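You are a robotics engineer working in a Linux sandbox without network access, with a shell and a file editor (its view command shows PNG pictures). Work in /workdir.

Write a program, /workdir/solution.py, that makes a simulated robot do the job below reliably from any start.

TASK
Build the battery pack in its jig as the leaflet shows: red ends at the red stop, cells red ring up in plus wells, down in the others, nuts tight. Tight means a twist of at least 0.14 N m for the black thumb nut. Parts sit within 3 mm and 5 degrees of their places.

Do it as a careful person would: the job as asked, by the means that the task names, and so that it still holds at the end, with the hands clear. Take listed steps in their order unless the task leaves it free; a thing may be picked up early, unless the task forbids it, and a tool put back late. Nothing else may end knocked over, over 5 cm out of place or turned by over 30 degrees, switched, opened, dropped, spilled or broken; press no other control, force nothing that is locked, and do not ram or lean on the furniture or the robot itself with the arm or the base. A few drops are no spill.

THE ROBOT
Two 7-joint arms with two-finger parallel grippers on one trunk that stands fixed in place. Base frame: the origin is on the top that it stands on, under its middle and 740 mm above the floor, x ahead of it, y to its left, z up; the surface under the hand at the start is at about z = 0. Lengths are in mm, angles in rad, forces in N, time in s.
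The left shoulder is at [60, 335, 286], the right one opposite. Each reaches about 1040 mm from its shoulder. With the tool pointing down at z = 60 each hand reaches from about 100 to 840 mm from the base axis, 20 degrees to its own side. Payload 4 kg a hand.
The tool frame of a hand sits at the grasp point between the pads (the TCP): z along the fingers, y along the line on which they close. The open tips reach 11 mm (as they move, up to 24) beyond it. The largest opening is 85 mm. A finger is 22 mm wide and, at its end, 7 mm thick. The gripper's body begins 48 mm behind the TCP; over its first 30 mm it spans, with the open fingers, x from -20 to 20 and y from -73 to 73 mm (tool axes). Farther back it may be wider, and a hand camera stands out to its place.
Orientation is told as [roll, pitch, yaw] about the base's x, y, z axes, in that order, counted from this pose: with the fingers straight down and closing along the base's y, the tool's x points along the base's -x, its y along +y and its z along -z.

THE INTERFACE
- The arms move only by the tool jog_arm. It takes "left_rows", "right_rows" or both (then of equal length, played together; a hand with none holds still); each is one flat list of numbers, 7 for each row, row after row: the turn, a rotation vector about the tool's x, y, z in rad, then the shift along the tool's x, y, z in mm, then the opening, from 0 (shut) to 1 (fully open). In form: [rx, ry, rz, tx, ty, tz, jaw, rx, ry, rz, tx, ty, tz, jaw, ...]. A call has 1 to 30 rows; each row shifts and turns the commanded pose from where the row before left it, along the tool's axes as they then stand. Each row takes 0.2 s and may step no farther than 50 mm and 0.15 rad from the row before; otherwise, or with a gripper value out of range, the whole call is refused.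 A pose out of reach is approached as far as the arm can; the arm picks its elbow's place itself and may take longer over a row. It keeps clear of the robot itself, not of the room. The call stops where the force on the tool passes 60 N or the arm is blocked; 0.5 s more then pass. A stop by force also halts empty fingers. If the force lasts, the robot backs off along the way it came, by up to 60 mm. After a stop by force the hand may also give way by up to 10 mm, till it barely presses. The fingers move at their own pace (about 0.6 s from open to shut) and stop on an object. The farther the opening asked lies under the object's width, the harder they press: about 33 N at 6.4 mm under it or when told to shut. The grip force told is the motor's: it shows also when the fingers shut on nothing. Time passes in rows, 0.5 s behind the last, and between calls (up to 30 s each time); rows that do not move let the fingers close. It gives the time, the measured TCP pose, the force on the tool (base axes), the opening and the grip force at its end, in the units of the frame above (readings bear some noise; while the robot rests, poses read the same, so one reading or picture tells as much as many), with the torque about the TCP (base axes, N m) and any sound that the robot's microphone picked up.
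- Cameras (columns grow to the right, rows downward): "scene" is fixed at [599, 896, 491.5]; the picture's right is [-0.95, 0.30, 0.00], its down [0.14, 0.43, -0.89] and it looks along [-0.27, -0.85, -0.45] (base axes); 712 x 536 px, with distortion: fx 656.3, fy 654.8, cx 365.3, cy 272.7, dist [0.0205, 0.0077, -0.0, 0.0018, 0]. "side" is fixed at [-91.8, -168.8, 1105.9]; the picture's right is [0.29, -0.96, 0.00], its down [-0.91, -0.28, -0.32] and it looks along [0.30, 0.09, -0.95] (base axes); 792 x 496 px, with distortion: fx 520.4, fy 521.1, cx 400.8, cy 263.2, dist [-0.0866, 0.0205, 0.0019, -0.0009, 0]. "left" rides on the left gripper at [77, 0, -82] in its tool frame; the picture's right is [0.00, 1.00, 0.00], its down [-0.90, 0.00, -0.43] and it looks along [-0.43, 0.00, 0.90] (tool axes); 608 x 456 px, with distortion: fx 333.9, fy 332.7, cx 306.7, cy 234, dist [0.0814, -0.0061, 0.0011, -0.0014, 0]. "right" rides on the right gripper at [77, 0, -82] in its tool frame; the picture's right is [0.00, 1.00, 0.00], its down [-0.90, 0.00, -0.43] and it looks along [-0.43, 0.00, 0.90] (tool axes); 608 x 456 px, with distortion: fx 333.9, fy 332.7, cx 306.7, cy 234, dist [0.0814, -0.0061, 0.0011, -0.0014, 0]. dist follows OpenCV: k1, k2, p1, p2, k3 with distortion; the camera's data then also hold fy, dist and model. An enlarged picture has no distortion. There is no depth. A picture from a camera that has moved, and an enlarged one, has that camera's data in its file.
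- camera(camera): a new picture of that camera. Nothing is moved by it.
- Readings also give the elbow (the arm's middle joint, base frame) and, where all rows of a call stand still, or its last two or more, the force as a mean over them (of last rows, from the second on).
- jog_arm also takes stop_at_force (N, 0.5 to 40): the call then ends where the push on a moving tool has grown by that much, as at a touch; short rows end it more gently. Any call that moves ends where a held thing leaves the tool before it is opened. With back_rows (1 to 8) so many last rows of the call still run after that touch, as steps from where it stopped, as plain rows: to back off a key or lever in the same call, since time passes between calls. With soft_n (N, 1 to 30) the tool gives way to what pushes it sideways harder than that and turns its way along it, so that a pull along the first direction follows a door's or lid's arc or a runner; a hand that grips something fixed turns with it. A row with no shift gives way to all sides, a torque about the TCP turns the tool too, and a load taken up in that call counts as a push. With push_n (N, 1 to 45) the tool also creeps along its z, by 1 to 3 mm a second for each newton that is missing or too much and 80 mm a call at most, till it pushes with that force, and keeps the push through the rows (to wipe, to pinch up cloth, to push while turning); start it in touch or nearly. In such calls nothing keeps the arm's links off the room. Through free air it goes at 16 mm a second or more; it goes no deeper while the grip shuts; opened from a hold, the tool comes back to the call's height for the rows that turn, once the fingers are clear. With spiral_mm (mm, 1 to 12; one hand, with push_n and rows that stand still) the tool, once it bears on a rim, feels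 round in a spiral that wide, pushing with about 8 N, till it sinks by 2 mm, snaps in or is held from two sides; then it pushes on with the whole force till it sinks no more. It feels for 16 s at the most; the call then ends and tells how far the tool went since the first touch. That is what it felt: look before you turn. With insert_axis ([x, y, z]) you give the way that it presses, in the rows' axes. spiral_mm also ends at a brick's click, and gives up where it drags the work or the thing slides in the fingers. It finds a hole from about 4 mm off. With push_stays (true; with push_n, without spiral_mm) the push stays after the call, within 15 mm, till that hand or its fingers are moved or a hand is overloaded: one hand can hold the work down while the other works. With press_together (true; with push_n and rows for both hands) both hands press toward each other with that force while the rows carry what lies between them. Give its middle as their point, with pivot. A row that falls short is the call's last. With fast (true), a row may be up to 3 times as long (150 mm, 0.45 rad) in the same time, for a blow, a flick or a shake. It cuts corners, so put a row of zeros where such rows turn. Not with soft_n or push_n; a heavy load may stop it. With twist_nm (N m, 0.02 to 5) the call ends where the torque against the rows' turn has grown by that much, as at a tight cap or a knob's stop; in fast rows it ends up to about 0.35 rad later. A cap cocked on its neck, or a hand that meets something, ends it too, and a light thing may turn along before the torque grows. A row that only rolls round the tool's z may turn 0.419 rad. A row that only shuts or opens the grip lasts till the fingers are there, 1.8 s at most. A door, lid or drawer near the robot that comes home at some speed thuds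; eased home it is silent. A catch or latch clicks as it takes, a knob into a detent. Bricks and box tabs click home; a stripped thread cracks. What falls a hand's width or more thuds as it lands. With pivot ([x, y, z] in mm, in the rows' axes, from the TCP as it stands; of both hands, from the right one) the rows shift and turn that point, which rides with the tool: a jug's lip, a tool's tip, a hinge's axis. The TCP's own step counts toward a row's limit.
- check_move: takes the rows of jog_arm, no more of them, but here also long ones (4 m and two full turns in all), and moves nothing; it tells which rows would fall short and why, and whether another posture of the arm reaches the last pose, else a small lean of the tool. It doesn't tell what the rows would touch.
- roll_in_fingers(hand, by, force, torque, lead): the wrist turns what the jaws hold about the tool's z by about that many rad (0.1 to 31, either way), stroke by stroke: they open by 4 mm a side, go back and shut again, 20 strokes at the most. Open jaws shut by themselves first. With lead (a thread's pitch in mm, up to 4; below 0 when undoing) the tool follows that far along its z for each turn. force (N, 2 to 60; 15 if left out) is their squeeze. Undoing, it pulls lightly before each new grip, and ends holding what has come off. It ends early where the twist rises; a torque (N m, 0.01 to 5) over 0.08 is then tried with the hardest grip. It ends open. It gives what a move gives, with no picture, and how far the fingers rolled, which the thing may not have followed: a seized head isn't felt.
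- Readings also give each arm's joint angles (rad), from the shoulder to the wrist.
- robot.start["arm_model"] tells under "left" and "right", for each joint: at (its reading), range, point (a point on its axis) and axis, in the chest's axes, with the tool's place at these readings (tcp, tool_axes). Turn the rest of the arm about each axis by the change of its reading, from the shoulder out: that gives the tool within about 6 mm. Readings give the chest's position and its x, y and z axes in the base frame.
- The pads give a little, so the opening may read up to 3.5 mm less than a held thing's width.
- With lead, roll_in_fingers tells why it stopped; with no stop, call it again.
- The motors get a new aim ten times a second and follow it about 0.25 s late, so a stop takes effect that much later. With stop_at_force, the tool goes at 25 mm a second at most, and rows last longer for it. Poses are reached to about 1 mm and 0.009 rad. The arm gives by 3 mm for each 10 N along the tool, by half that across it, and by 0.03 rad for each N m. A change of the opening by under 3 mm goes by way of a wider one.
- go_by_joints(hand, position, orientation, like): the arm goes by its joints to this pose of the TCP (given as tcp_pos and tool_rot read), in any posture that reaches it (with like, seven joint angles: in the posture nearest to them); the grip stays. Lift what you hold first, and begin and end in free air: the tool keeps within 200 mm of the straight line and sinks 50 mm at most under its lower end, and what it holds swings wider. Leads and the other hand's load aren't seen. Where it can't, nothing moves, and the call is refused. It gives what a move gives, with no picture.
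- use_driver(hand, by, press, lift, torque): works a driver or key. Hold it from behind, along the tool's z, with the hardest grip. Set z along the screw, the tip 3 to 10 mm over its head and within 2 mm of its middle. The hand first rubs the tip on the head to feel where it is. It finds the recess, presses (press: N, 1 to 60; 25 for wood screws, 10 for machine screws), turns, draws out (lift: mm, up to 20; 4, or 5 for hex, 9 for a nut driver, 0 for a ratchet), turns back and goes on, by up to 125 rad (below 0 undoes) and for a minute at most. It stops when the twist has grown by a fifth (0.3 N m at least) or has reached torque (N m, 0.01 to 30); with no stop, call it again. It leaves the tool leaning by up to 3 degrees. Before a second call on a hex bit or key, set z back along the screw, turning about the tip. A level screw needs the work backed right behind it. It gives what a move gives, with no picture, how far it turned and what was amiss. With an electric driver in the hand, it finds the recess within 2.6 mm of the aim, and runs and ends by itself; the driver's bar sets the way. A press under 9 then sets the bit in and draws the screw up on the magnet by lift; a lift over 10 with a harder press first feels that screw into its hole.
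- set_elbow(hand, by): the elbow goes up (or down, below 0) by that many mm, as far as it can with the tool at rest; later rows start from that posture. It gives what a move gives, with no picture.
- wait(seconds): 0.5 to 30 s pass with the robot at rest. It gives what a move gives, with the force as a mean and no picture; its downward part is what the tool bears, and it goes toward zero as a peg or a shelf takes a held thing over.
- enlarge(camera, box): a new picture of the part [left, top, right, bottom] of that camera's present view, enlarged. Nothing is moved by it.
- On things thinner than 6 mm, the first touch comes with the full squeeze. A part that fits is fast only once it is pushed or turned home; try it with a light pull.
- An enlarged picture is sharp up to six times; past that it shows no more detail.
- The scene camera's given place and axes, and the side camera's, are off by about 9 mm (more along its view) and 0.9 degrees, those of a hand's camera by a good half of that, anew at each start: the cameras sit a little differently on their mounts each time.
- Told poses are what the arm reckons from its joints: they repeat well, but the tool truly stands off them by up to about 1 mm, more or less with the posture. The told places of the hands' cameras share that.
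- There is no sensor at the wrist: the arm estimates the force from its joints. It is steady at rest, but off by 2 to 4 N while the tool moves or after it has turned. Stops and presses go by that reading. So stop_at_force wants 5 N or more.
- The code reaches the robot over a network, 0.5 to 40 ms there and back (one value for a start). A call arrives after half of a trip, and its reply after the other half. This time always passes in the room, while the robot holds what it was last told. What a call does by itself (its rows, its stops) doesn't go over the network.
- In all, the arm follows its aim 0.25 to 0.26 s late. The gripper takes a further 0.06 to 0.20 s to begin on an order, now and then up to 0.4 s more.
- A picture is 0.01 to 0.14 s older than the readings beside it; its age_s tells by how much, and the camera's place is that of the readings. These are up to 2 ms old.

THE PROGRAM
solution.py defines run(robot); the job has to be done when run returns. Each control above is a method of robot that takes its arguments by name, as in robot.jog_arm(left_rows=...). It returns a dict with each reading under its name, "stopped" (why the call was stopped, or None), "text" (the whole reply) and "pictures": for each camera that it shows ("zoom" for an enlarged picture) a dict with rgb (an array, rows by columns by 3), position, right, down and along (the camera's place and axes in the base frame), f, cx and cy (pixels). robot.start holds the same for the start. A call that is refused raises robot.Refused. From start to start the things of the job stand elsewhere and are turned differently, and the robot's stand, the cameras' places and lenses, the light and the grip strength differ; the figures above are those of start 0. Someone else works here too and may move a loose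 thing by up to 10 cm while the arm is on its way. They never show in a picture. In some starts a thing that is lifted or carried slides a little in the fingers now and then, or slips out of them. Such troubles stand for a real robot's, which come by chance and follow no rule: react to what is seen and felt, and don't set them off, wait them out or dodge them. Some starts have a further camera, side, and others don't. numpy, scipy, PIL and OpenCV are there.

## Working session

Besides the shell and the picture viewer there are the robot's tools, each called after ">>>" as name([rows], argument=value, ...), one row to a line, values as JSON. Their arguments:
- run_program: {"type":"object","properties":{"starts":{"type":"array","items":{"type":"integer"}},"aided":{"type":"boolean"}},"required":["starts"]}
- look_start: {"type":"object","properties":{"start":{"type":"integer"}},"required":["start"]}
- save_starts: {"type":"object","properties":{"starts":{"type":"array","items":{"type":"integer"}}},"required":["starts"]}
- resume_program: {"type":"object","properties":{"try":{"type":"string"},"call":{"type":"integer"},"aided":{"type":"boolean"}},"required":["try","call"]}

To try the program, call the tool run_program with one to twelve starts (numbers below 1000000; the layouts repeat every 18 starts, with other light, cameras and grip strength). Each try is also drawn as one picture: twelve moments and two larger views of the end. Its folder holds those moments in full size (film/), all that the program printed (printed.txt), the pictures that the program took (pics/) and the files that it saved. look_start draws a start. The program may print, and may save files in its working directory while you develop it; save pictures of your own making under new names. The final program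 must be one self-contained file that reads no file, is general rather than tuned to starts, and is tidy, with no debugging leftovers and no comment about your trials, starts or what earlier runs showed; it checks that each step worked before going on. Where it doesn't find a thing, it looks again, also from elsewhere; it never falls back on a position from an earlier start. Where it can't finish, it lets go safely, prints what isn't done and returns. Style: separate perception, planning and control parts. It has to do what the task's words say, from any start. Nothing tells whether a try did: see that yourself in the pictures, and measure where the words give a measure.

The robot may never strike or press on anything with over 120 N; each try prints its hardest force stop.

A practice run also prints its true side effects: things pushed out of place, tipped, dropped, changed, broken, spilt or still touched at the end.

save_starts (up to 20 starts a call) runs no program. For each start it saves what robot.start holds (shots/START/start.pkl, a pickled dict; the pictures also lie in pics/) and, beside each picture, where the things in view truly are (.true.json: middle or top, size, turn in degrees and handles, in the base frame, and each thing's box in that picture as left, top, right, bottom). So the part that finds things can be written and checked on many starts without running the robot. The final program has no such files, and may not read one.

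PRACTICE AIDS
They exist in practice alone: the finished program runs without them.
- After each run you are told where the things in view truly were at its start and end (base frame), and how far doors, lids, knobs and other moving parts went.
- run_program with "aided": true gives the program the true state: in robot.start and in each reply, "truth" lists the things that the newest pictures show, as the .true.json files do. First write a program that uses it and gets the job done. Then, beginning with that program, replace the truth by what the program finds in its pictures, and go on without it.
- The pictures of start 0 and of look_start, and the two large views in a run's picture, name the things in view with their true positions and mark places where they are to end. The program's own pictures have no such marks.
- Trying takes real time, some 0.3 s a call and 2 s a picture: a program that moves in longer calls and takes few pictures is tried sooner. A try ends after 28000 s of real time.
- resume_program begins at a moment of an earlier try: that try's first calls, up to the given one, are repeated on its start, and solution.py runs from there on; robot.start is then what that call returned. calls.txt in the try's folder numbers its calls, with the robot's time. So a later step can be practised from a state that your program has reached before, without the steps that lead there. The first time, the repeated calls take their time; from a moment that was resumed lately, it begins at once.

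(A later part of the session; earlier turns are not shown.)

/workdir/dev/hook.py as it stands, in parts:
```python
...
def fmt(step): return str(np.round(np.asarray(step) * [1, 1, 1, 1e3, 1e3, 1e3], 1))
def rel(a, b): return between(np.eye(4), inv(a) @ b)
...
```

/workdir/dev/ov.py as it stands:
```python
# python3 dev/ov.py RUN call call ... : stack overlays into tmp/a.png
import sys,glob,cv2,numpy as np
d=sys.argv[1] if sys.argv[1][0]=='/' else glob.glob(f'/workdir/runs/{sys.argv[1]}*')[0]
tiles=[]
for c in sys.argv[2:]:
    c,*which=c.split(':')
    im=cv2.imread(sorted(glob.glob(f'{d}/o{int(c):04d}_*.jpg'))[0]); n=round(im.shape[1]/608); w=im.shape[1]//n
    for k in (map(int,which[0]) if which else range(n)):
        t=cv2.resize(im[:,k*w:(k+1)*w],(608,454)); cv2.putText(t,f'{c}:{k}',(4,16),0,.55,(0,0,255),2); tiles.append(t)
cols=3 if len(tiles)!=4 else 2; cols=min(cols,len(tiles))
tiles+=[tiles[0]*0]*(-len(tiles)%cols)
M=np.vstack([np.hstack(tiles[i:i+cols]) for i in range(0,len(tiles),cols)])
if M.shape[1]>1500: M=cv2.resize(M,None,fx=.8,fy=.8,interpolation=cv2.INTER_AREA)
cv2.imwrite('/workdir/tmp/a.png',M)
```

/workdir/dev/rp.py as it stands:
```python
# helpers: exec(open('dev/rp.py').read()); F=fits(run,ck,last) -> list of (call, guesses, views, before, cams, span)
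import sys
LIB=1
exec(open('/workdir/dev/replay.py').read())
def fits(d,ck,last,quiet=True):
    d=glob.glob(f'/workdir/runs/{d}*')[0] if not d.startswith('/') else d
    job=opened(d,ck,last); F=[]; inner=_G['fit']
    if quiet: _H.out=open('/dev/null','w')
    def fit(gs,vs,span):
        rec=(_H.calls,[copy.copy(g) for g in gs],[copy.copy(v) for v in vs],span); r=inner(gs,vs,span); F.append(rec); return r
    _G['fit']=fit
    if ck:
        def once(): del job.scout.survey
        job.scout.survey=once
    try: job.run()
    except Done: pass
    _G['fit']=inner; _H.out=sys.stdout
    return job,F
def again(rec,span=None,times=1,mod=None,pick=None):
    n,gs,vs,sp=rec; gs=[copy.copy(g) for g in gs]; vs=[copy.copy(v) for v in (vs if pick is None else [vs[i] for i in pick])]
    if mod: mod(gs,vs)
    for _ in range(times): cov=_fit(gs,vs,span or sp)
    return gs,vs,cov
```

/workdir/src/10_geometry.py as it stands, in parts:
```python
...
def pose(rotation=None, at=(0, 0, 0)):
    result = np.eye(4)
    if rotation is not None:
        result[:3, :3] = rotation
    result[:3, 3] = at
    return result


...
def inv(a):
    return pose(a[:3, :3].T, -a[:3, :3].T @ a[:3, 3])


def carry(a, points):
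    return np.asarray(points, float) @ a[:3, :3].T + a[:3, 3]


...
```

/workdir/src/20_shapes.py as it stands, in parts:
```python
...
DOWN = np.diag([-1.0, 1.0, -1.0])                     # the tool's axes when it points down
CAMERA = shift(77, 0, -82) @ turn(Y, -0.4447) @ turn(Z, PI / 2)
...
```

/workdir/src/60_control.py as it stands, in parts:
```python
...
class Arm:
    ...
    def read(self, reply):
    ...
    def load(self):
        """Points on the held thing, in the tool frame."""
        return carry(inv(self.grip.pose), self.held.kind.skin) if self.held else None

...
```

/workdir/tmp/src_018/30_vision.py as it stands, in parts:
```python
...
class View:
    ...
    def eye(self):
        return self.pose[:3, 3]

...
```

```bash
cd /workdir; grep -n "^CAMERA" src/*.py; cat > tmp/n2.py <<'E'
exec(open('dev/rp.py').read())
for run in ('022_start29','022_start26','022_start28','022_start30'):
  f=open(f'runs/{run}/calls.pkl','rb'); last={}; D={'left':[],'right':[]}
  while True:
    try: n,name,k,r=pickle.load(f)
    except EOFError: break
    if isinstance(r,str): continue
    if name=='enlarge':
        s=k['camera']; p=r['pictures']['zoom']
        cam=np.array(p['position'])
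        if s in last and last[s][0]=='wait':
            T=last[s][1]; D[s].append(np.r_[n,carry(inv(T),cam)-CAMERA[:3,3], cam-carry(T,CAMERA[:3,3])]); last.pop(s)
    else:
        for s in('left','right'):
            if s+'_tcp_pos' in r: last[s]=(name,pose(Rotation.from_euler("xyz", r[s+"_tool_rot"]).as_matrix() @ DOWN, r[s+"_tcp_pos"]))
  for s in D:
    A=np.array(D[s]); print(run,s,len(A),'tool',A[:,1:4].mean(0).round(2),A[:,1:4].std(0).round(2),'base',A[:,4:].mean(0).round(2),A[:,4:].std(0).round(2))
E
python3 tmp/n2.py
```

```text
src/20_shapes.py:6:CAMERA = shift(77, 0, -82) @ turn(Y, -0.4447) @ turn(Z, PI / 2)
src/20_shapes.py:7:CAMERA_FOCAL, CAMERA_SIZE = 334.0, np.array([608, 456])
src/20_shapes.py:60:CAMERA_MAST = [peg(0, 0, (0, 100), 48, GREY), box((-115, 78), 30, (88, 135), DARK), peg(0, 0, (100, 1100), 22, DARK)]
022_start29 left 138 tool [-0.52  0.02  1.19] [0.36 0.22 0.24] base [ 0.07 -0.38 -0.98] [0.46 0.68 0.36]
022_start29 right 114 tool [-0.09 -0.18 -0.19] [0.35 0.42 0.25] base [0.46 0.11 0.29] [0.2  0.25 0.17]
022_start26 left 96 tool [-0.3   0.05  0.08] [0.24 0.27 0.19] base [-0.29  0.23  0.05] [0.21 0.22 0.2 ]
022_start26 right 85 tool [-0.2  -0.18 -0.01] [0.55 0.41 0.3 ] base [-0.65  0.03  0.26] [0.21 0.25 0.17]
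022_start28 left 114 tool [0.07 0.04 0.05] [0.23 0.25 0.21] base [ 0.04 -0.23  0.02] [0.18 0.21 0.19]
022_start28 right 71 tool [-0.13  0.14 -0.24] [0.3  0.37 0.24] base [ 0.36 -0.01  0.31] [0.23 0.22 0.22]
022_start30 left 91 tool [-0.17  0.09  0.08] [0.41 0.19 0.3 ] base [-0.27 -0.31  0.13] [0.18 0.28 0.2 ]
022_start30 right 96 tool [-0.05  0.09 -0.32] [0.44 0.38 0.18] base [ 0.2  -0.46  0.34] [0.21 0.2  0.17]
```

```bash
cd /workdir; cat > tmp/n2.py <<'E'
exec(open('dev/rp.py').read())
np.set_printoptions(suppress=True,linewidth=200)
for d in sorted(glob.glob('runs/022*')+glob.glob('runs/021*')+glob.glob('runs/018*')):
  f=open(f'{d}/calls.pkl','rb'); last={}; D={'left':[],'right':[]}
  while True:
    try: n,name,k,r=pickle.load(f)
    except EOFError: break
    if isinstance(r,str): continue
    if name=='enlarge':
        s=k['camera']; p=r['pictures']['zoom']
        C=pose(np.array([p['right'],p['down'],p['along']]).T,p['position'])
        if s in last and last[s][0]=='wait':
            T=last[s][1]; D[s].append((T,C)); last.pop(s)
    else:
        for s in('left','right'):
            if s+'_tcp_pos' in r: last[s]=(name,pose(Rotation.from_euler("xyz", r[s+"_tool_rot"]).as_matrix() @ DOWN, r[s+"_tcp_pos"]))
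  for s in D:
    A=np.vstack([np.c_[np.eye(3),T[:3,:3]] for T,C in D[s]]); y=np.concatenate([(C@inv(CAMERA))[:3,3]-T[:3,3] for T,C in D[s]])
    w=np.concatenate([Rotation.from_matrix((C@inv(CAMERA))[:3,:3]@T[:3,:3].T).as_rotvec() for T,C in D[s]])*1e3
    x=np.linalg.lstsq(A,y,rcond=None)[0]; xw=np.linalg.lstsq(A,w,rcond=None)[0]
    print(d[5:],s,'base,tool',x.round(2),'res %.2f'%(y-A@x).std(),'| rot',xw.round(1),'res %.1f'%(w-A@xw).std())
E
python3 tmp/n2.py; python3 - <<'E'
import pickle
f=open('/workdir/runs/022_start29/calls.pkl','rb')
n,name,k,r=pickle.load(f)
print(r.keys()); 
for s in ('left','right'):
    p=r['pictures'][s]; print({k:v for k,v in p.items() if k!='rgb'}); print(r[s+'_tcp_pos'],r[s+'_tool_rot'])
E
```

```text
018_start21 left base,tool [ 0.22 -0.1   0.52 -0.1   0.03  0.46] res 0.14 | rot [-0.2  0.7  0.5 -0.1 -0.1  0.1] res 0.6
018_start21 right base,tool [ 0.27  0.37  0.72 -0.1   0.06  0.44] res 0.16 | rot [-0.2  0.6  0.5  0.  -0.3  0. ] res 0.6
018_start22 left base,tool [-0.08 -0.24  0.57 -0.13  0.2   0.45] res 0.16 | rot [ 0.8  0.9  2.   0.1 -0.1  0.2] res 0.7
018_start22 right base,tool [ 0.43 -0.27  0.81 -0.11  0.11  0.55] res 0.15 | rot [ 0.8  0.9  1.8  0.1 -0.2  0.1] res 0.6
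021_start23 left base,tool [ 0.28  0.3   0.48 -0.12 -0.11  0.53] res 0.19 | rot [ 0.3 -2.1 -1.1  0.  -0.1  0.1] res 0.6
021_start23 right base,tool [-0.23  0.43  0.74 -0.09 -0.01  0.55] res 0.16 | rot [ 0.4 -2.1 -1.3 -0.1 -0.2 -0.1] res 0.6
021_start25 left base,tool [ 0.07 -0.36  0.6  -0.13 -0.04  0.51] res 0.15 | rot [-0.2 -0.2  0.1 -0.2 -0.1  0.1] res 0.6
021_start25 right base,tool [ 0.56 -0.22  0.8  -0.08  0.02  0.45] res 0.15 | rot [-0.1 -0.1 -0.  -0.1 -0.2 -0.1] res 0.6
022_start26 left base,tool [-0.15  0.23  0.51 -0.14 -0.03  0.51] res 0.14 | rot [ 0.2 -0.4 -0.4  0.1 -0.3  0.2] res 0.6
022_start26 right base,tool [-0.53 -0.01  0.71 -0.11  0.    0.53] res 0.15 | rot [ 0.2 -0.5 -0.5  0.1 -0.  -0. ] res 0.7
022_start28 left base,tool [ 0.1  -0.17  0.47 -0.15  0.09  0.4 ] res 0.16 | rot [ 1.5  0.4  0.6  0.  -0.2  0.1] res 0.6
022_start28 right base,tool [ 0.45 -0.02  0.71 -0.08  0.09  0.5 ] res 0.17 | rot [ 1.3  0.4  0.2  0.   0.2 -0.3] res 0.6
022_start29 left base,tool [ 0.11 -0.36  0.54 -0.67  0.05  1.62] res 0.17 | rot [-1.3  0.5  1.1  0.  -0.1  0.1] res 0.6
022_start29 right base,tool [ 0.45 -0.03  0.74 -0.1   0.05  0.53] res 0.16 | rot [-1.3  0.5  0.8  0.  -0.  -0.1] res 0.6
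022_start30 left base,tool [-0.09 -0.27  0.62 -0.12 -0.05  0.59] res 0.14 | rot [-0.4 -1.  -0.2 -0.1 -0.1  0.2] res 0.6
022_start30 right base,tool [ 0.36 -0.55  0.79 -0.11 -0.02  0.52] res 0.15 | rot [-0.3 -1.1 -1.2 -0.  -0.2 -0.7] res 0.6
dict_keys(['stopped', 'text', 'clock', 'left_tcp_pos', 'left_tool_rot', 'left_force', 'left_moment', 'left_gripper_width', 'left_gripper_force', 'left_joint angles', 'left_elbow', 'right_tcp_pos', 'right_tool_rot', 'right_force', 'right_moment', 'right_gripper_width', 'right_gripper_force', 'right_joint angles', 'right_elbow', 'chest position', 'chest axes', 'pictures', 'arm_model'])
{'position': array([464.1, -61. , 370.8]), 'right': array([-0.0017,  1.    , -0.0011]), 'down': array([0.9027, 0.002 , 0.4304]), 'along': array([ 4.304e-01, -3.000e-04, -9.027e-01]), 'f': 333.9, 'cx': 306.7, 'cy': 234.0, 'fy': 332.7, 'dist': array([ 0.0814, -0.0061,  0.0011, -0.0014,  0.    ]), 'model': 'radial', 'age_s': 0.114}
[540.1, -61.0, 289.7] [0.0, 0.0, 0.0]
{'position': array([ 346.5, -440.3,  430.7]), 'right': array([-0.0011,  1.    , -0.002 ]), 'down': array([0.9024, 0.0019, 0.4311]), 'along': array([ 0.4311, -0.0013, -0.9024]), 'f': 333.9, 'cx': 306.7, 'cy': 234.0, 'fy': 332.7, 'dist': array([ 0.0814, -0.0061,  0.0011, -0.0014,  0.    ]), 'model': 'radial', 'age_s': 0.085}
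[423.4, -440.5, 348.4] [-0.002, -0.002, 0.0]
```

```bash
cd /workdir; ls shots | wc -l; cat > tmp/n3.py <<'E'
exec(open('dev/rp.py').read())
np.set_printoptions(suppress=True,linewidth=200)
for d in sorted(glob.glob('shots/*/start.pkl'),key=lambda s:int(s.split('/')[1])):
    r=pickle.load(open(d,'rb')); o=[]
    for s in('left','right'):
        p=r['pictures'][s]; C=pose(np.array([p['right'],p['down'],p['along']]).T,p['position'])
        T=pose(Rotation.from_euler("xyz", r[s+"_tool_rot"]).as_matrix() @ DOWN, r[s+"_tcp_pos"])
        o.append(fmt(rel(T@CAMERA,C))+' f%.0f'%p['f'])
    print(d.split('/')[1],*o)
E
python3 tmp/n3.py
```

```text
38
0 [ 0.   0.4  0.1 -1.2  1.4  0.3] f334 [ 0.3  0.   0.  -1.6  1.1  0.6] f334
1 [ 0.1 -0.1 -0.   0.9 -0.6  1.3] f334 [-0.4 -0.  -0.7 -0.1 -0.1  2.3] f334
2 [-0.1  0.   0.2  0.1 -0.7 -0.5] f334 [-0.2  0.4 -0.1  1.2 -1.3 -0. ] f334
3 [ 0.  -0.1 -0.3  0.9  0.4  0.5] f334 [-0.4 -0.2 -0.3 -0.1  0.8  1.7] f334
4 [-0.3  0.1 -0.2  0.9 -0.5 -0.4] f334 [-0.1  0.3  0.3  0.1 -1.6 -0.4] f334
5 [-0.5  0.2 -0.4  1.   1.2 -1. ] f334 [-0.5  0.9 -0.1  0.8  1.  -2.1] f334
6 [ 0.3 -0.2 -0.  -0.1 -0.   0.3] f334 [-0.2 -0.3 -0.3 -0.3 -0.2 -0.1] f334
7 [ 0.1 -0.1  0.  -0.1  0.  -0.8] f334 [-0.2 -0.4 -0.2  0.3 -0.2  0.7] f334
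8 [ 0.  -0.  -0.2  1.  -0.7  0.4] f334 [ 0.  -0.4 -0.3  1.2 -0.3  1.9] f334
9 [ 0.1 -0.5  0.1  0.6  0.7  0.1] f334 [-0.3  0.2 -0.1  1.4  1.1  0.5] f334
10 [-0.1 -0.   0.2  1.8 -1.7  1.6] f334 [-0.1  0.2  0.2  1.  -0.3 -0. ] f334
11 [-0.3  0.1  0.2  0.2  0.1 -1.1] f334 [-0.   0.6 -0.1 -0.   0.  -0.4] f334
12 [-0.1  0.   0.2  0.9 -0.  -0.2] f334 [-0.2  0.5 -0.2  0.2  0.5 -0.2] f334
13 [ 0.3  0.3  2.4 -0.8 -0.2  2.5] f334 [ 0.4  0.2 -0.3 -1.6 -1.3  1.2] f334
14 [0.4 0.  0.1 0.2 0.1 0. ] f334 [ 0.  -0.4 -0.4  0.6 -0.  -0.3] f334
15 [-0.2  0.1  0.1  0.1 -1.1  0.8] f334 [ 0.2  0.7  0.1 -0.3 -0.1  0.7] f334
16 [ 0.2  0.1 -0.3  1.1  0.8  0.3] f334 [ 0.2 -0.3 -0.3  0.5 -0.3 -0.5] f334
17 [ 0.2 -0.2  0.1 -0.2  0.9 -0.3] f334 [-0.1 -0.3 -0.1  0.5  1.9 -0.7] f334
18 [ 0.2 -0.  -0.1  0.8 -1.7 -0. ] f334 [-0.4  0.4  0.3  1.2 -0.7 -0.8] f334
19 [-0.2  0.4  0.1  0.3  1.4  1.7] f334 [0.  0.5 0.3 0.1 1.3 0.5] f334
20 [ 0.4 -0.   0.2  0.1 -0.5  0. ] f334 [-0.1 -0.5 -0.2 -0.8  0.2  0.8] f334
21 [-0.2  0.2 -0.2  0.2 -0.2  0.2] f334 [ 0.4  0.5 -0.1  0.6 -0.3 -0.4] f334
22 [-0.4  0.2 -0.2  0.1  1.9 -0.1] f334 [ 0.   0.8 -0.   1.   2.5 -1.5] f334
23 [ 0.3  0.3  0.1 -2.6 -0.1  1.6] f334 [ 0.3 -0.4 -0.5 -2.7  0.3  1.2] f334
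24 [ 0.1  0.1 -0.2 -0.6 -2.3 -0.4] f334 [ 0.3  0.  -0.5 -1.5 -2.3  0.1] f334
25 [-0.2  0.4  0.2  0.6 -0.2 -0.6] f334 [-0.1  0.6 -0.1 -0.7 -0.3 -0.1] f334
26 [-0.   0.1 -0.4 -0.1 -0.   0.2] f334 [ 0.  -0.2 -0.3 -0.1  1.1  0.8] f334
27 [-0.1 -0.   0.1  0.6 -0.2  0.5] f334 [-0.5 -0.  -0.1  0.8 -0.6 -0.1] f334
28 [-0.2  0.  -0.1 -0.7  0.9  0.6] f334 [-0.   0.5  0.1  1.2  1.1 -1.1] f334
29 [ 0.   0.5  1.2 -0.2 -0.3 -2. ] f334 [ 0.   0.4 -0.3  1.   0.5 -1. ] f334
30 [-0.4  0.2 -0.4 -0.6 -0.2  0.1] f334 [-0.4  0.6 -0.3 -0.6 -0.9 -0.4] f334
31 [-0.2  0.   0.   0.9  0.3  1. ] f334 [-0.3  0.4 -0.1  0.6  0.7  0.6] f334
32 [ 0.5  0.  -0.1 -1.1  0.8 -0.3] f334 [ 0.1 -0.4 -0.4 -1.6 -0.  -0.4] f334
33 [-0.8  0.2  0.4 -0.8  0.6  0.4] f334 [0.1 0.5 0.  0.2 0.9 0.8] f334
34 [ 0.2  0.2 -0.   0.6  0.2 -0.1] f334 [ 0.5 -0.1 -0.2  0.9  0.4  0.3] f334
35 [ 0.2  0.3  0.3 -1.4 -0.4  0.7] f334 [ 0.4 -0.1  0.3 -1.2 -0.4  0.2] f334
36 [ 0.  -0.1  0.2 -0.4 -0.5  1.1] f334 [-0.3  0.9 -0.2  0.4 -0.4  0.7] f334
37 [-0.3  0.   0.1 -1.   0.5  0.8] f334 [-0.4  0.5  0.3 -0.7  0.4  1.6] f334
```

```bash
cd /workdir; cat src/30_vision.py; grep -n "CAMERA\b" src/*.py | grep -v "^src/30"
```

```text
# =============================================================================
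# Perception: pictures, colours, and fitting shapes to them
# =============================================================================

TABLE_RGB = np.array([50.0, 77.0, 76.0])

# Per colour, in a picture balanced on the table top: log(R/G), log(B/G) and
# log brightness as (mean, spread), and the correlation of the first two.
PALETTE = [
    (TABLE, (-0.38, 0.07), (-0.01, 0.04), (4.35, 0.30), 0.0),
    (GREY, (-0.02, 0.06), (0.04, 0.035), (4.45, 0.25), 0.0),
    (DARK, (0.0, 0.10), (0.02, 0.07), (3.55, 0.38), 0.0),
    (WHITE, (0.03, 0.05), (-0.05, 0.035), (4.95, 0.35), 0.0),
    (RED, (0.95, 0.22), (-0.10, 0.09), (4.75, 0.40), -0.5),
    (ORANGE, (0.55, 0.10), (-0.65, 0.20), (4.80, 0.45), -0.5),
    (COPPER, (0.85, 0.14), (-0.65, 0.22), (4.30, 0.45), -0.3),
    (BLUE, (-0.45, 0.17), (0.48, 0.10), (4.60, 0.45), -0.4),
    (MINT, (-0.42, 0.10), (-0.15, 0.04), (4.65, 0.35), 0.2),
    (GREEN, (-0.70, 0.15), (-0.37, 0.08), (4.30, 0.30), 0.8),
]


# How far a pixel of one colour (inner key) may pass for a surface of another, given shade and gloss.
PASSES_FOR = {GREY: {DARK: 0.4, WHITE: 0.5}, DARK: {GREY: 0.3}, WHITE: {GREY: 0.4}, RED: {COPPER: 0.6, ORANGE: 0.2},
              ORANGE: {COPPER: 0.9, RED: 0.2}, COPPER: {ORANGE: 0.9, RED: 0.8}, MINT: {GREEN: 0.3}, GREEN: {MINT: 0.3},
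              OTHER: dict.fromkeys(range(GREY, OTHER + 1), 0.5) | {TABLE: 0.3}}
LIKENESS = np.array([[PASSES_FOR.get(surface, {}).get(pixel, float(pixel == surface))
                      for surface in range(OTHER + 1)] for pixel in range(OTHER + 1)], np.float32)


def colour_odds(rgb):
    """Probability of each colour (last axis) for balanced RGB values."""
    logs = np.log(np.maximum(rgb, 0) + np.float32(6))
    features = logs[..., 0] - logs[..., 1], logs[..., 2] - logs[..., 1], logs.max(-1)
    odds = np.full(rgb.shape[:-1] + (OTHER + 1,), 0.3, np.float32)
    for colour, *bells, link in PALETTE:
        a, b, v = [(f - np.float32(mean)) / np.float32(spread) for f, (mean, spread) in zip(features, bells)]
        if colour == DARK:
            v = np.maximum(v, 0)
        squares = (a * a + b * b - 2 * link * a * b) / (1 - link * link) + v * v
        volume = math.prod(spread for _, spread in bells) * math.sqrt(1 - link * link)
        odds[..., colour] = (1 + squares / 10) ** -6.5 / volume
    return odds / odds.sum(-1, keepdims=True)


def table_tone(rgb):
    """The table top's colour in a picture, or None where too little of it shows."""
    small = cv2.resize(rgb.astype(np.float32), None, fx=0.25, fy=0.25, interpolation=cv2.INTER_AREA) + 1
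    red, blue = small[..., 0] / small[..., 1], small[..., 2] / small[..., 1]
    teal = (red > 0.5) & (red < 0.8) & (blue > 0.85) & (blue < 1.25) & (small[..., 1] > 30)
    return np.median(small[teal], axis=0) - 1 if teal.mean() > 0.1 else None


class View:
    """An undistorted, colour-balanced picture with its camera's pose."""

    def __init__(self, picture, tone, mount=None, station=None, wobble=(0.3, 0.001)):
        self.focal = np.array([picture["f"], picture.get("fy", picture["f"])], float)
        self.centre = np.array([picture["cx"], picture["cy"]], float)
        rgb = np.asarray(picture["rgb"], np.float32)
        if picture.get("dist") is not None:
            matrix = np.vstack([np.c_[np.diag(self.focal), self.centre], Z])
            rgb = cv2.undistort(rgb, matrix, np.asarray(picture["dist"], float))
        self.rgb = rgb * (TABLE_RGB / tone).astype(np.float32)
        self.size = np.array(rgb.shape[1::-1])
        axes = Rotation.from_matrix(np.c_[picture["right"], picture["down"], picture["along"]]).as_matrix()
        self.told = pose(axes, picture["position"])
        self.pose = self.told if mount is None else self.told @ mount
        self.station, self.wobble = station, wobble
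        self.robot = []
        self.blockers = Shape([])
        self._blurred, self._odds = {}, None

    @property
    def eye(self):
        return self.pose[:3, 3]

    @property
    def odds(self):
        if self._odds is None:
            self._odds = colour_odds(self.blurred(1.0))
        return self._odds

    def blurred(self, sigma):
        if sigma not in self._blurred:
            self._blurred[sigma] = cv2.GaussianBlur(self.rgb, (0, 0), sigma)
        return self._blurred[sigma]

    def project(self, points):
        local = carry(inv(self.pose), points)
        return local[..., :2] / np.maximum(local[..., 2:], 1.0) * self.focal + self.centre

    def rays(self, pixels):
        flat = (np.asarray(pixels, float) - self.centre) / self.focal
        return unit(np.concatenate([flat, np.ones_like(flat[..., :1])], -1)) @ self.pose[:3, :3].T

    def at_height(self, pixels, z):
        rays = self.rays(pixels)
        return self.eye + rays * ((z - self.eye[2]) / np.minimum(rays[..., 2:], -0.02))

    def scale(self, point):
        """Pixels for each mm at a point."""
        return self.focal[0] / max((point - self.eye) @ self.pose[:3, 2], 20.0)

    def holds(self, pixels, rim=1.0):
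        return ((pixels >= rim) & (pixels <= self.size - 1 - rim)).all(-1)

    def cast(self, shape, where, pixels):
        return shape.cast(carry(inv(where), self.eye), self.rays(pixels) @ where[:3, :3])

    def silhouette(self, bodies):
        """The pixels covered by convex bodies, each given by its corners."""
        mask = np.zeros(self.size[::-1], np.uint8)
        back = inv(self.pose)
        for corners in bodies:
            local = carry(back, corners)
            front, behind = local[local[:, 2] > 15], local[local[:, 2] <= 15]
            if len(front):
                share = (front[:, None, 2:] - 15) / (front[:, None, 2:] - behind[:, 2:])
                local = np.vstack([front, (front[:, None] + share * (behind - front[:, None])).reshape(-1, 3)])
                pixels = local[:, :2] / local[:, 2:] * self.focal + self.centre
                cv2.fillConvexPoly(mask, cv2.convexHull(np.round(pixels).astype(np.int32)), 1)
        return mask > 0


@dataclass
class Guess:
    """A shape's pose to be fitted, with its spread along and about the axes of frame."""
    shape: Shape
    pose: np.ndarray
    spread: tuple
    frame: np.ndarray = field(default_factory=lambda: np.eye(4))
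    support: float = 0.0
    count: int = 0
    doubt: np.ndarray = None


def visible_edges(view, guess, others):
    """Edge points of a guess that show as a change of colour: points, normals, colours on both sides."""
    shape, where = guess.shape, guess.pose
    scale = view.scale(where[:3, 3])
    points, tangents = shape.edges(carry(inv(where), view.eye), max(0.8, 6 / scale))
    world = carry(where, points)
    pixels = view.project(world)
    keep = view.holds(pixels, 4)
    points, tangents, world, pixels = points[keep], tangents[keep], world[keep], pixels[keep]
    normals = unit(view.project(world + tangents @ where[:3, :3].T * 0.1) - pixels)[:, ::-1] * [1, -1]
    ranges = np.linalg.norm(world - view.eye, axis=1)
    palette = np.r_[shape.colours, -1]
    sides = [view.cast(shape, where, pixels + normals * step) for step in (-0.3, 0.3, -2.0, 2.0)]
    colours = [palette[index] for _, index in sides]
    nearest = np.minimum(sides[0][0], sides[1][0])
    slant = np.linalg.norm(np.cross(view.rays(pixels) @ where[:3, :3], tangents), axis=1).clip(0.3)
    keep = (np.abs(nearest - ranges) * slant < 0.3 + 3 / scale + 3 / math.sqrt(scale)) & (colours[0] != colours[1])
    keep &= (colours[0] == colours[2]) & (colours[1] == colours[3])
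    keep &= view.blockers.cast(view.eye, view.rays(pixels), 0.8)[0] > ranges - 1
    for other in others:
        keep &= view.cast(other.shape, other.pose, pixels)[0] > ranges - 1
    return points[keep], normals[keep], colours[0][keep], colours[1][keep]


def find_edges(view, pixels, normals, before, after, span):
    """Searches along each normal for the edge between two colours (-1: any but the other one)."""
    step = max(0.5, span / 14)
    pad = math.ceil(2.0 / step) if step < 1.5 else 2
    count = math.ceil(span / step) + pad + 1
    offsets = np.arange(-count, count + 1) * step
    line = pixels[:, None] + offsets[:, None] * normals[:, None]
    image = view.blurred(0.7 if step < 1.5 else 1.5)
    profile = 0
    for aside in (-1.5, 0, 1.5):
        spots = (line + aside * (normals[:, None, ::-1] * [1, -1])).astype(np.float32)
        profile = profile + cv2.remap(image, spots, None, cv2.INTER_CUBIC, borderMode=cv2.BORDER_REPLICATE) / 3
    slope = np.linalg.norm(profile[:, 2:] - profile[:, :-2], axis=2) / min(2 * step, 2.0)
    slope = np.pad(slope, ((0, 0), (1, 1)))
    odds = colour_odds(profile)
    odds[..., ORANGE] = odds[..., COPPER] = odds[..., ORANGE] + odds[..., COPPER]
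    odds[..., DARK] += 0.3 * odds[..., GREY]
    odds[..., GREY] += 0.3 * (odds[..., DARK] + odds[..., WHITE])
    odds[..., OTHER] = 0.5
    rows = np.arange(len(pixels))

    def fits(colour, opposite):
        own = odds[rows, :, np.where(colour < 0, opposite, colour)]
        return np.clip(np.where(colour[:, None] < 0, 1 - own, own), 0, 1) + 0.08

    inner = slice(pad, -pad)
    peak = (slope >= np.roll(slope, 1, 1)) & (slope >= np.roll(slope, -1, 1)) & (slope > 1.3)
    agree = fits(before, after)[:, :-2 * pad] * fits(after, before)[:, 2 * pad:]
    score = (peak * np.sqrt(slope))[:, inner] * agree * np.exp(-0.7 * (offsets[inner] / span) ** 2)
    best = score.argmax(1) + pad
    left, top, right = (slope[rows, best + k] for k in (-1, 0, 1))
    found = offsets[best] + step * 0.5 * (left - right) / np.minimum(left - 2 * top + right, -1e-6)
    trust = np.minimum(1, top / 4) * np.minimum(1, 4 * agree[rows, best - pad]) * (score.max(1) > 0)
    return pixels + found[:, None] * normals, trust


def fit(guesses, views, span):
    """Moves the guesses, and within their wobble the cameras, until the shapes' edges lie on the
    pictures' edges. Span is how far off, in mm, the edges may lie to begin with."""
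    stations = list(dict.fromkeys(view.station for view in views))
    anchors = [next(v for v in views if v.station == s) for s in stations]
    movers = guesses + anchors
    priors = [m.pose.copy() for m in movers]
    weights = [np.kron(np.eye(2), g.frame[:3, :3].T) / np.array(g.spread)[:, None] for g in guesses]
    weights += [np.diag(1 / np.repeat(view.wobble, 3)) for view in anchors]
    size = 6 * len(movers)
    spans = [span / 2.2 ** k for k in range(6) if span / 2.2 ** k > 0.35] + [0.3, 0.3]
    for span in spans:
        matches = []
        for (g, guess), view in itertools.product(enumerate(guesses), views):
            points, normals, before, after = visible_edges(view, guess, [o for o in guesses if o is not guess])
            if len(points) >= 6:
                scale = view.scale(guess.pose[:3, 3])
                reach = max(2.0, span * scale)
                edges, trust = find_edges(view, view.project(carry(guess.pose, points)), normals, before, after, reach)
                noise = math.hypot(0.3, 0.06 * scale, 0.1 * reach) * math.sqrt(max(1, len(points) / 40))
                matches.append((g, view, points, normals, edges, trust, reach, noise))
        for softness in (1.0, 0.5, 0.3, 0.25):
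            normal, pull = np.zeros((size, size)), np.zeros(size)
            tally = np.zeros((len(guesses), 2))
            for m, (mover, prior, weight) in enumerate(zip(movers, priors, weights)):
                block = slice(6 * m, 6 * m + 6)
                normal[block, block] = weight.T @ weight
                pull[block] = normal[block, block] @ between(mover.pose, prior)
            for g, view, points, normals, edges, trust, reach, noise in matches:
                world = carry(guesses[g].pose, points)
                local = carry(inv(view.pose), world)
                miss = ((edges - view.project(world)) * normals).sum(1)
                slant = normals * view.focal / local[:, 2:]
                slant = np.c_[slant, -(slant * local[:, :2]).sum(1) / local[:, 2]] @ view.pose[:3, :3].T
                rows = np.c_[slant, np.cross(world - guesses[g].pose[:3, 3], slant),
                             -slant, -np.cross(world - view.eye, slant)]
                share = trust / (1 + (miss / (softness * reach)) ** 2) ** 2 / noise ** 2
                index = np.r_[6 * g + np.arange(6), 6 * (len(guesses) + stations.index(view.station)) + np.arange(6)]
                normal[np.ix_(index, index)] += rows.T @ (rows * share[:, None])
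                pull[index] += rows.T @ (share * miss)
                tally[g] += ((np.abs(miss) < 0.6 * reach) & (trust > 0.15)).sum(), len(miss)
            steps = np.linalg.solve(normal, pull).reshape(-1, 6)
            for guess, step in zip(guesses, steps):
                guess.pose = moved(guess.pose, step)
            for view in views:
                view.pose = moved(view.pose, steps[len(guesses) + stations.index(view.station)])
    doubt = np.linalg.inv(normal)
    for g, guess in enumerate(guesses):
        guess.count = int(tally[g, 0])
        guess.support = tally[g, 0] / max(tally[g, 1], 16)
        guess.doubt = np.sqrt(np.diag(doubt)[6 * g:6 * g + 6])
    return doubt


def camera_mount(pairs):
    """How a hand's camera sits off its told place, from pairs of a whole view and close views of the open fingers."""
    wholes, closes = [whole for whole, _ in pairs], [view for _, views in pairs for view in views]
    best = 0.0, np.eye(4)
    for start, coarse in itertools.product((0, 4, -4), (True, False)):
        camera = shift(0, 0, start) @ CAMERA if coarse else shift(0, 0, start or 2) @ CAMERA @ best[1]
        for views, span in ((wholes, 10.0), (closes, 2.0))[not coarse:]:
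            for view in views:
                view.pose, view.station, view.wobble = camera, None, (7, 0.01)
            fingers = Guess(OPEN_FINGERS, np.eye(4), (1e-3,) * 3 + (1e-6,) * 3)
            fit([fingers], views, span)
            camera = views[0].pose
        best = max(best, (fingers.support, inv(CAMERA) @ camera), key=lambda found: found[0])
    return best
src/20_shapes.py:6:CAMERA = shift(77, 0, -82) @ turn(Y, -0.4447) @ turn(Z, PI / 2)
src/50_planning.py:291:                tools.append(pose(rotation, eye - rotation @ CAMERA[:3, 3]))
src/50_planning.py:296:        counts = np.array([in_sight(tool @ CAMERA, spots).sum() for _, tool, _, _ in options])
src/50_planning.py:306:            count = in_sight(tool @ CAMERA, spots, screen).sum()
src/50_planning.py:322:            tools.append(pose(rotation, focus - way * distance - rotation @ CAMERA[:3, 3]))
src/50_planning.py:335:            eye = carry(tools[t], CAMERA[:3, 3])
src/60_control.py:149:        self.pose = view.told @ inv(CAMERA)
src/60_control.py:154:        local = carry(inv(self.pose @ CAMERA @ self.mount), points)
src/65_skills.py:80:                self.world.searched |= in_sight(arm.chain.forward(joints)[2] @ CAMERA, self.world.GRID)
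src/68_handler.py:127:        unsure = unit(targets.mean(0) - carry(low, CAMERA[:3, 3])) if slot.kind is NUT else reach.tool[:3, 0]
src/68_handler.py:213:                sights = [unit(thing.middle - carry(arms[0].pose, CAMERA[:3, 3]))]
```

```bash
cd /workdir; awk '$1>=608 && $1<=662' runs/022_start29/log.txt | cut -c1-190; python3 dev/ov.py 022_start29 $(ls runs/022_start29 | grep -E "^o06[1-4]" | cut -c2-5 | head -6 | sed 's/$/:0/')
```

```text
 608    925       fit sup 0.90/81 [-0.1  0.5  0.5 -7.5 -0.5 -0.4] sup 0.82/922 [-0.1  0.1  0.3  1.9 -0.2 -0.1] cam [ 1.1  2.4 -0.1 -5.8 -2.3 -2.3]
 608    925       -> [-1.4  0.2  0.  -4.  10.  -3.3] 
 608    925  pick balance board@[ 195.8 -629.9   20.6]^2 right[ 195. -630.   40.]/2 op46
 609    932   check_target right balance board@[ 195.8 -629.9   20.6]^2
 612    933      fit sup 0.92/308 [ 0.  -0.4  0.2  0.2  0.2 -1.2] cam [-0.   0.  -0.2 -0.2 -0.1 -0. ]
 612    933      -> balance board@[ 195.3 -629.5   19.7]^0
 613    935   check_again right balance board@[ 195.3 -629.5   19.7]^0 
 615    936      fit sup 0.96/581 [ 0.2 -0.9  0.7 -0.1  0.1 -0.9] cam [-0.1 -0.  -0.5 -0.4  0.1  0.1]
 615    936      -> balance board@[ 195.6 -629.7   20.2]^0
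 620    944      shut 54.3 of 32.0
 620    944  SETBACK the fingers did not shut on the balance board | grip < grip < pick < fetch
 622    950  pick balance board@[ 195.6 -629.7   20.2]^0 right[ 203. -652.   37.]/0 op46
 623    951   check_target right balance board@[ 195.6 -629.7   20.2]^0
 626    952      fit sup 0.26/99 [ 0.2 -0.2  0.   0.   0.  -0.1] cam [-0.  0. -0. -0. -0.  0.]
 626    952      -> balance board@[ 185.8 -634.6   19.8]^0
 627    955   check_again right balance board@[ 185.8 -634.6   19.8]^0 
 629    956      fit sup 0.95/593 [ 0.4 -1.   0.7  0.2 -0.1 -0.7] cam [ 0.   0.  -0.4 -0.4 -0.2  0. ]
 629    956      -> balance board@[ 185.9 -635.    20.3]^0
 629    956  SETBACK the balance board has to be taken in another way | pick < fetch
 630    960  pick balance board@[ 185.9 -635.    20.3]^0 right[ 186. -635.   42.]/0 op54
 631    961   check_target right balance board@[ 185.9 -635.    20.3]^0
 634    962      fit sup 0.95/349 [ 0.2 -0.8  0.4  0.2  0.  -1.4] cam [-0.   0.  -0.4 -0.4 -0.1 -0. ]
 634    962      -> balance board@[ 185.9 -635.3   19.9]^0
 635    964   check_again right balance board@[ 185.9 -635.3   19.9]^0 
 637    965      fit sup 0.95/604 [ 0.3 -0.9  0.7 -0.2 -0.  -1. ] cam [-0.  -0.1 -0.4 -0.4 -0.1 -0. ]
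 637    965      -> balance board@[ 186.  -635.1   20.3]^0
 640    969     ! jog_arm stopped in row 7 (right hand): the force on the tool changed by as much as was asked; the commanded pose now lies on the row's line, as far along as the tool got {}
 640    969  SETBACK the fingers met something on the way to the balance board | pick < fetch
 644    983  pick balance board@[ 186.  -635.1   20.3]^0 right[ 169. -589.   42.]/15 op54
 645    985   check_target right balance board@[ 186.  -635.1   20.3]^0
 648    986      fit sup 0.85/227 [0.1 0.3 0.1 0.8 0.3 1. ] cam [-0.  -0.  -0.1 -0.2 -0.1  0. ]
 648    986      -> balance board@[ 186.4 -634.5   19.6]^0
 649    988   check_again right balance board@[ 186.4 -634.5   19.6]^0 
 651    989      fit sup 0.93/552 [ 0.2 -0.1  0.4  1.2  0.6  0.3] cam [ 0.1  0.  -0.2 -0.3 -0.3  0.1]
 651    989      -> balance board@[ 186.2 -634.8   19.9]^0
 655    995      shut 31.9 of 32.0
 658    998   check_grip right
 660    999      fit sup 0.94/259 [ 0.3  0.3 -0.5  4.7 -1.2 -4.1] cam [-0. -0.  0. -0.  0.  0.]
 660    999  insert right[ 360. -358.  119.]/14 op40 the balance board
 661   1003   post_observer right[ 360. -358.  119.]/14 op40 the balance board
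 662   1010      -> left 
 662   1010   check_grip right
```

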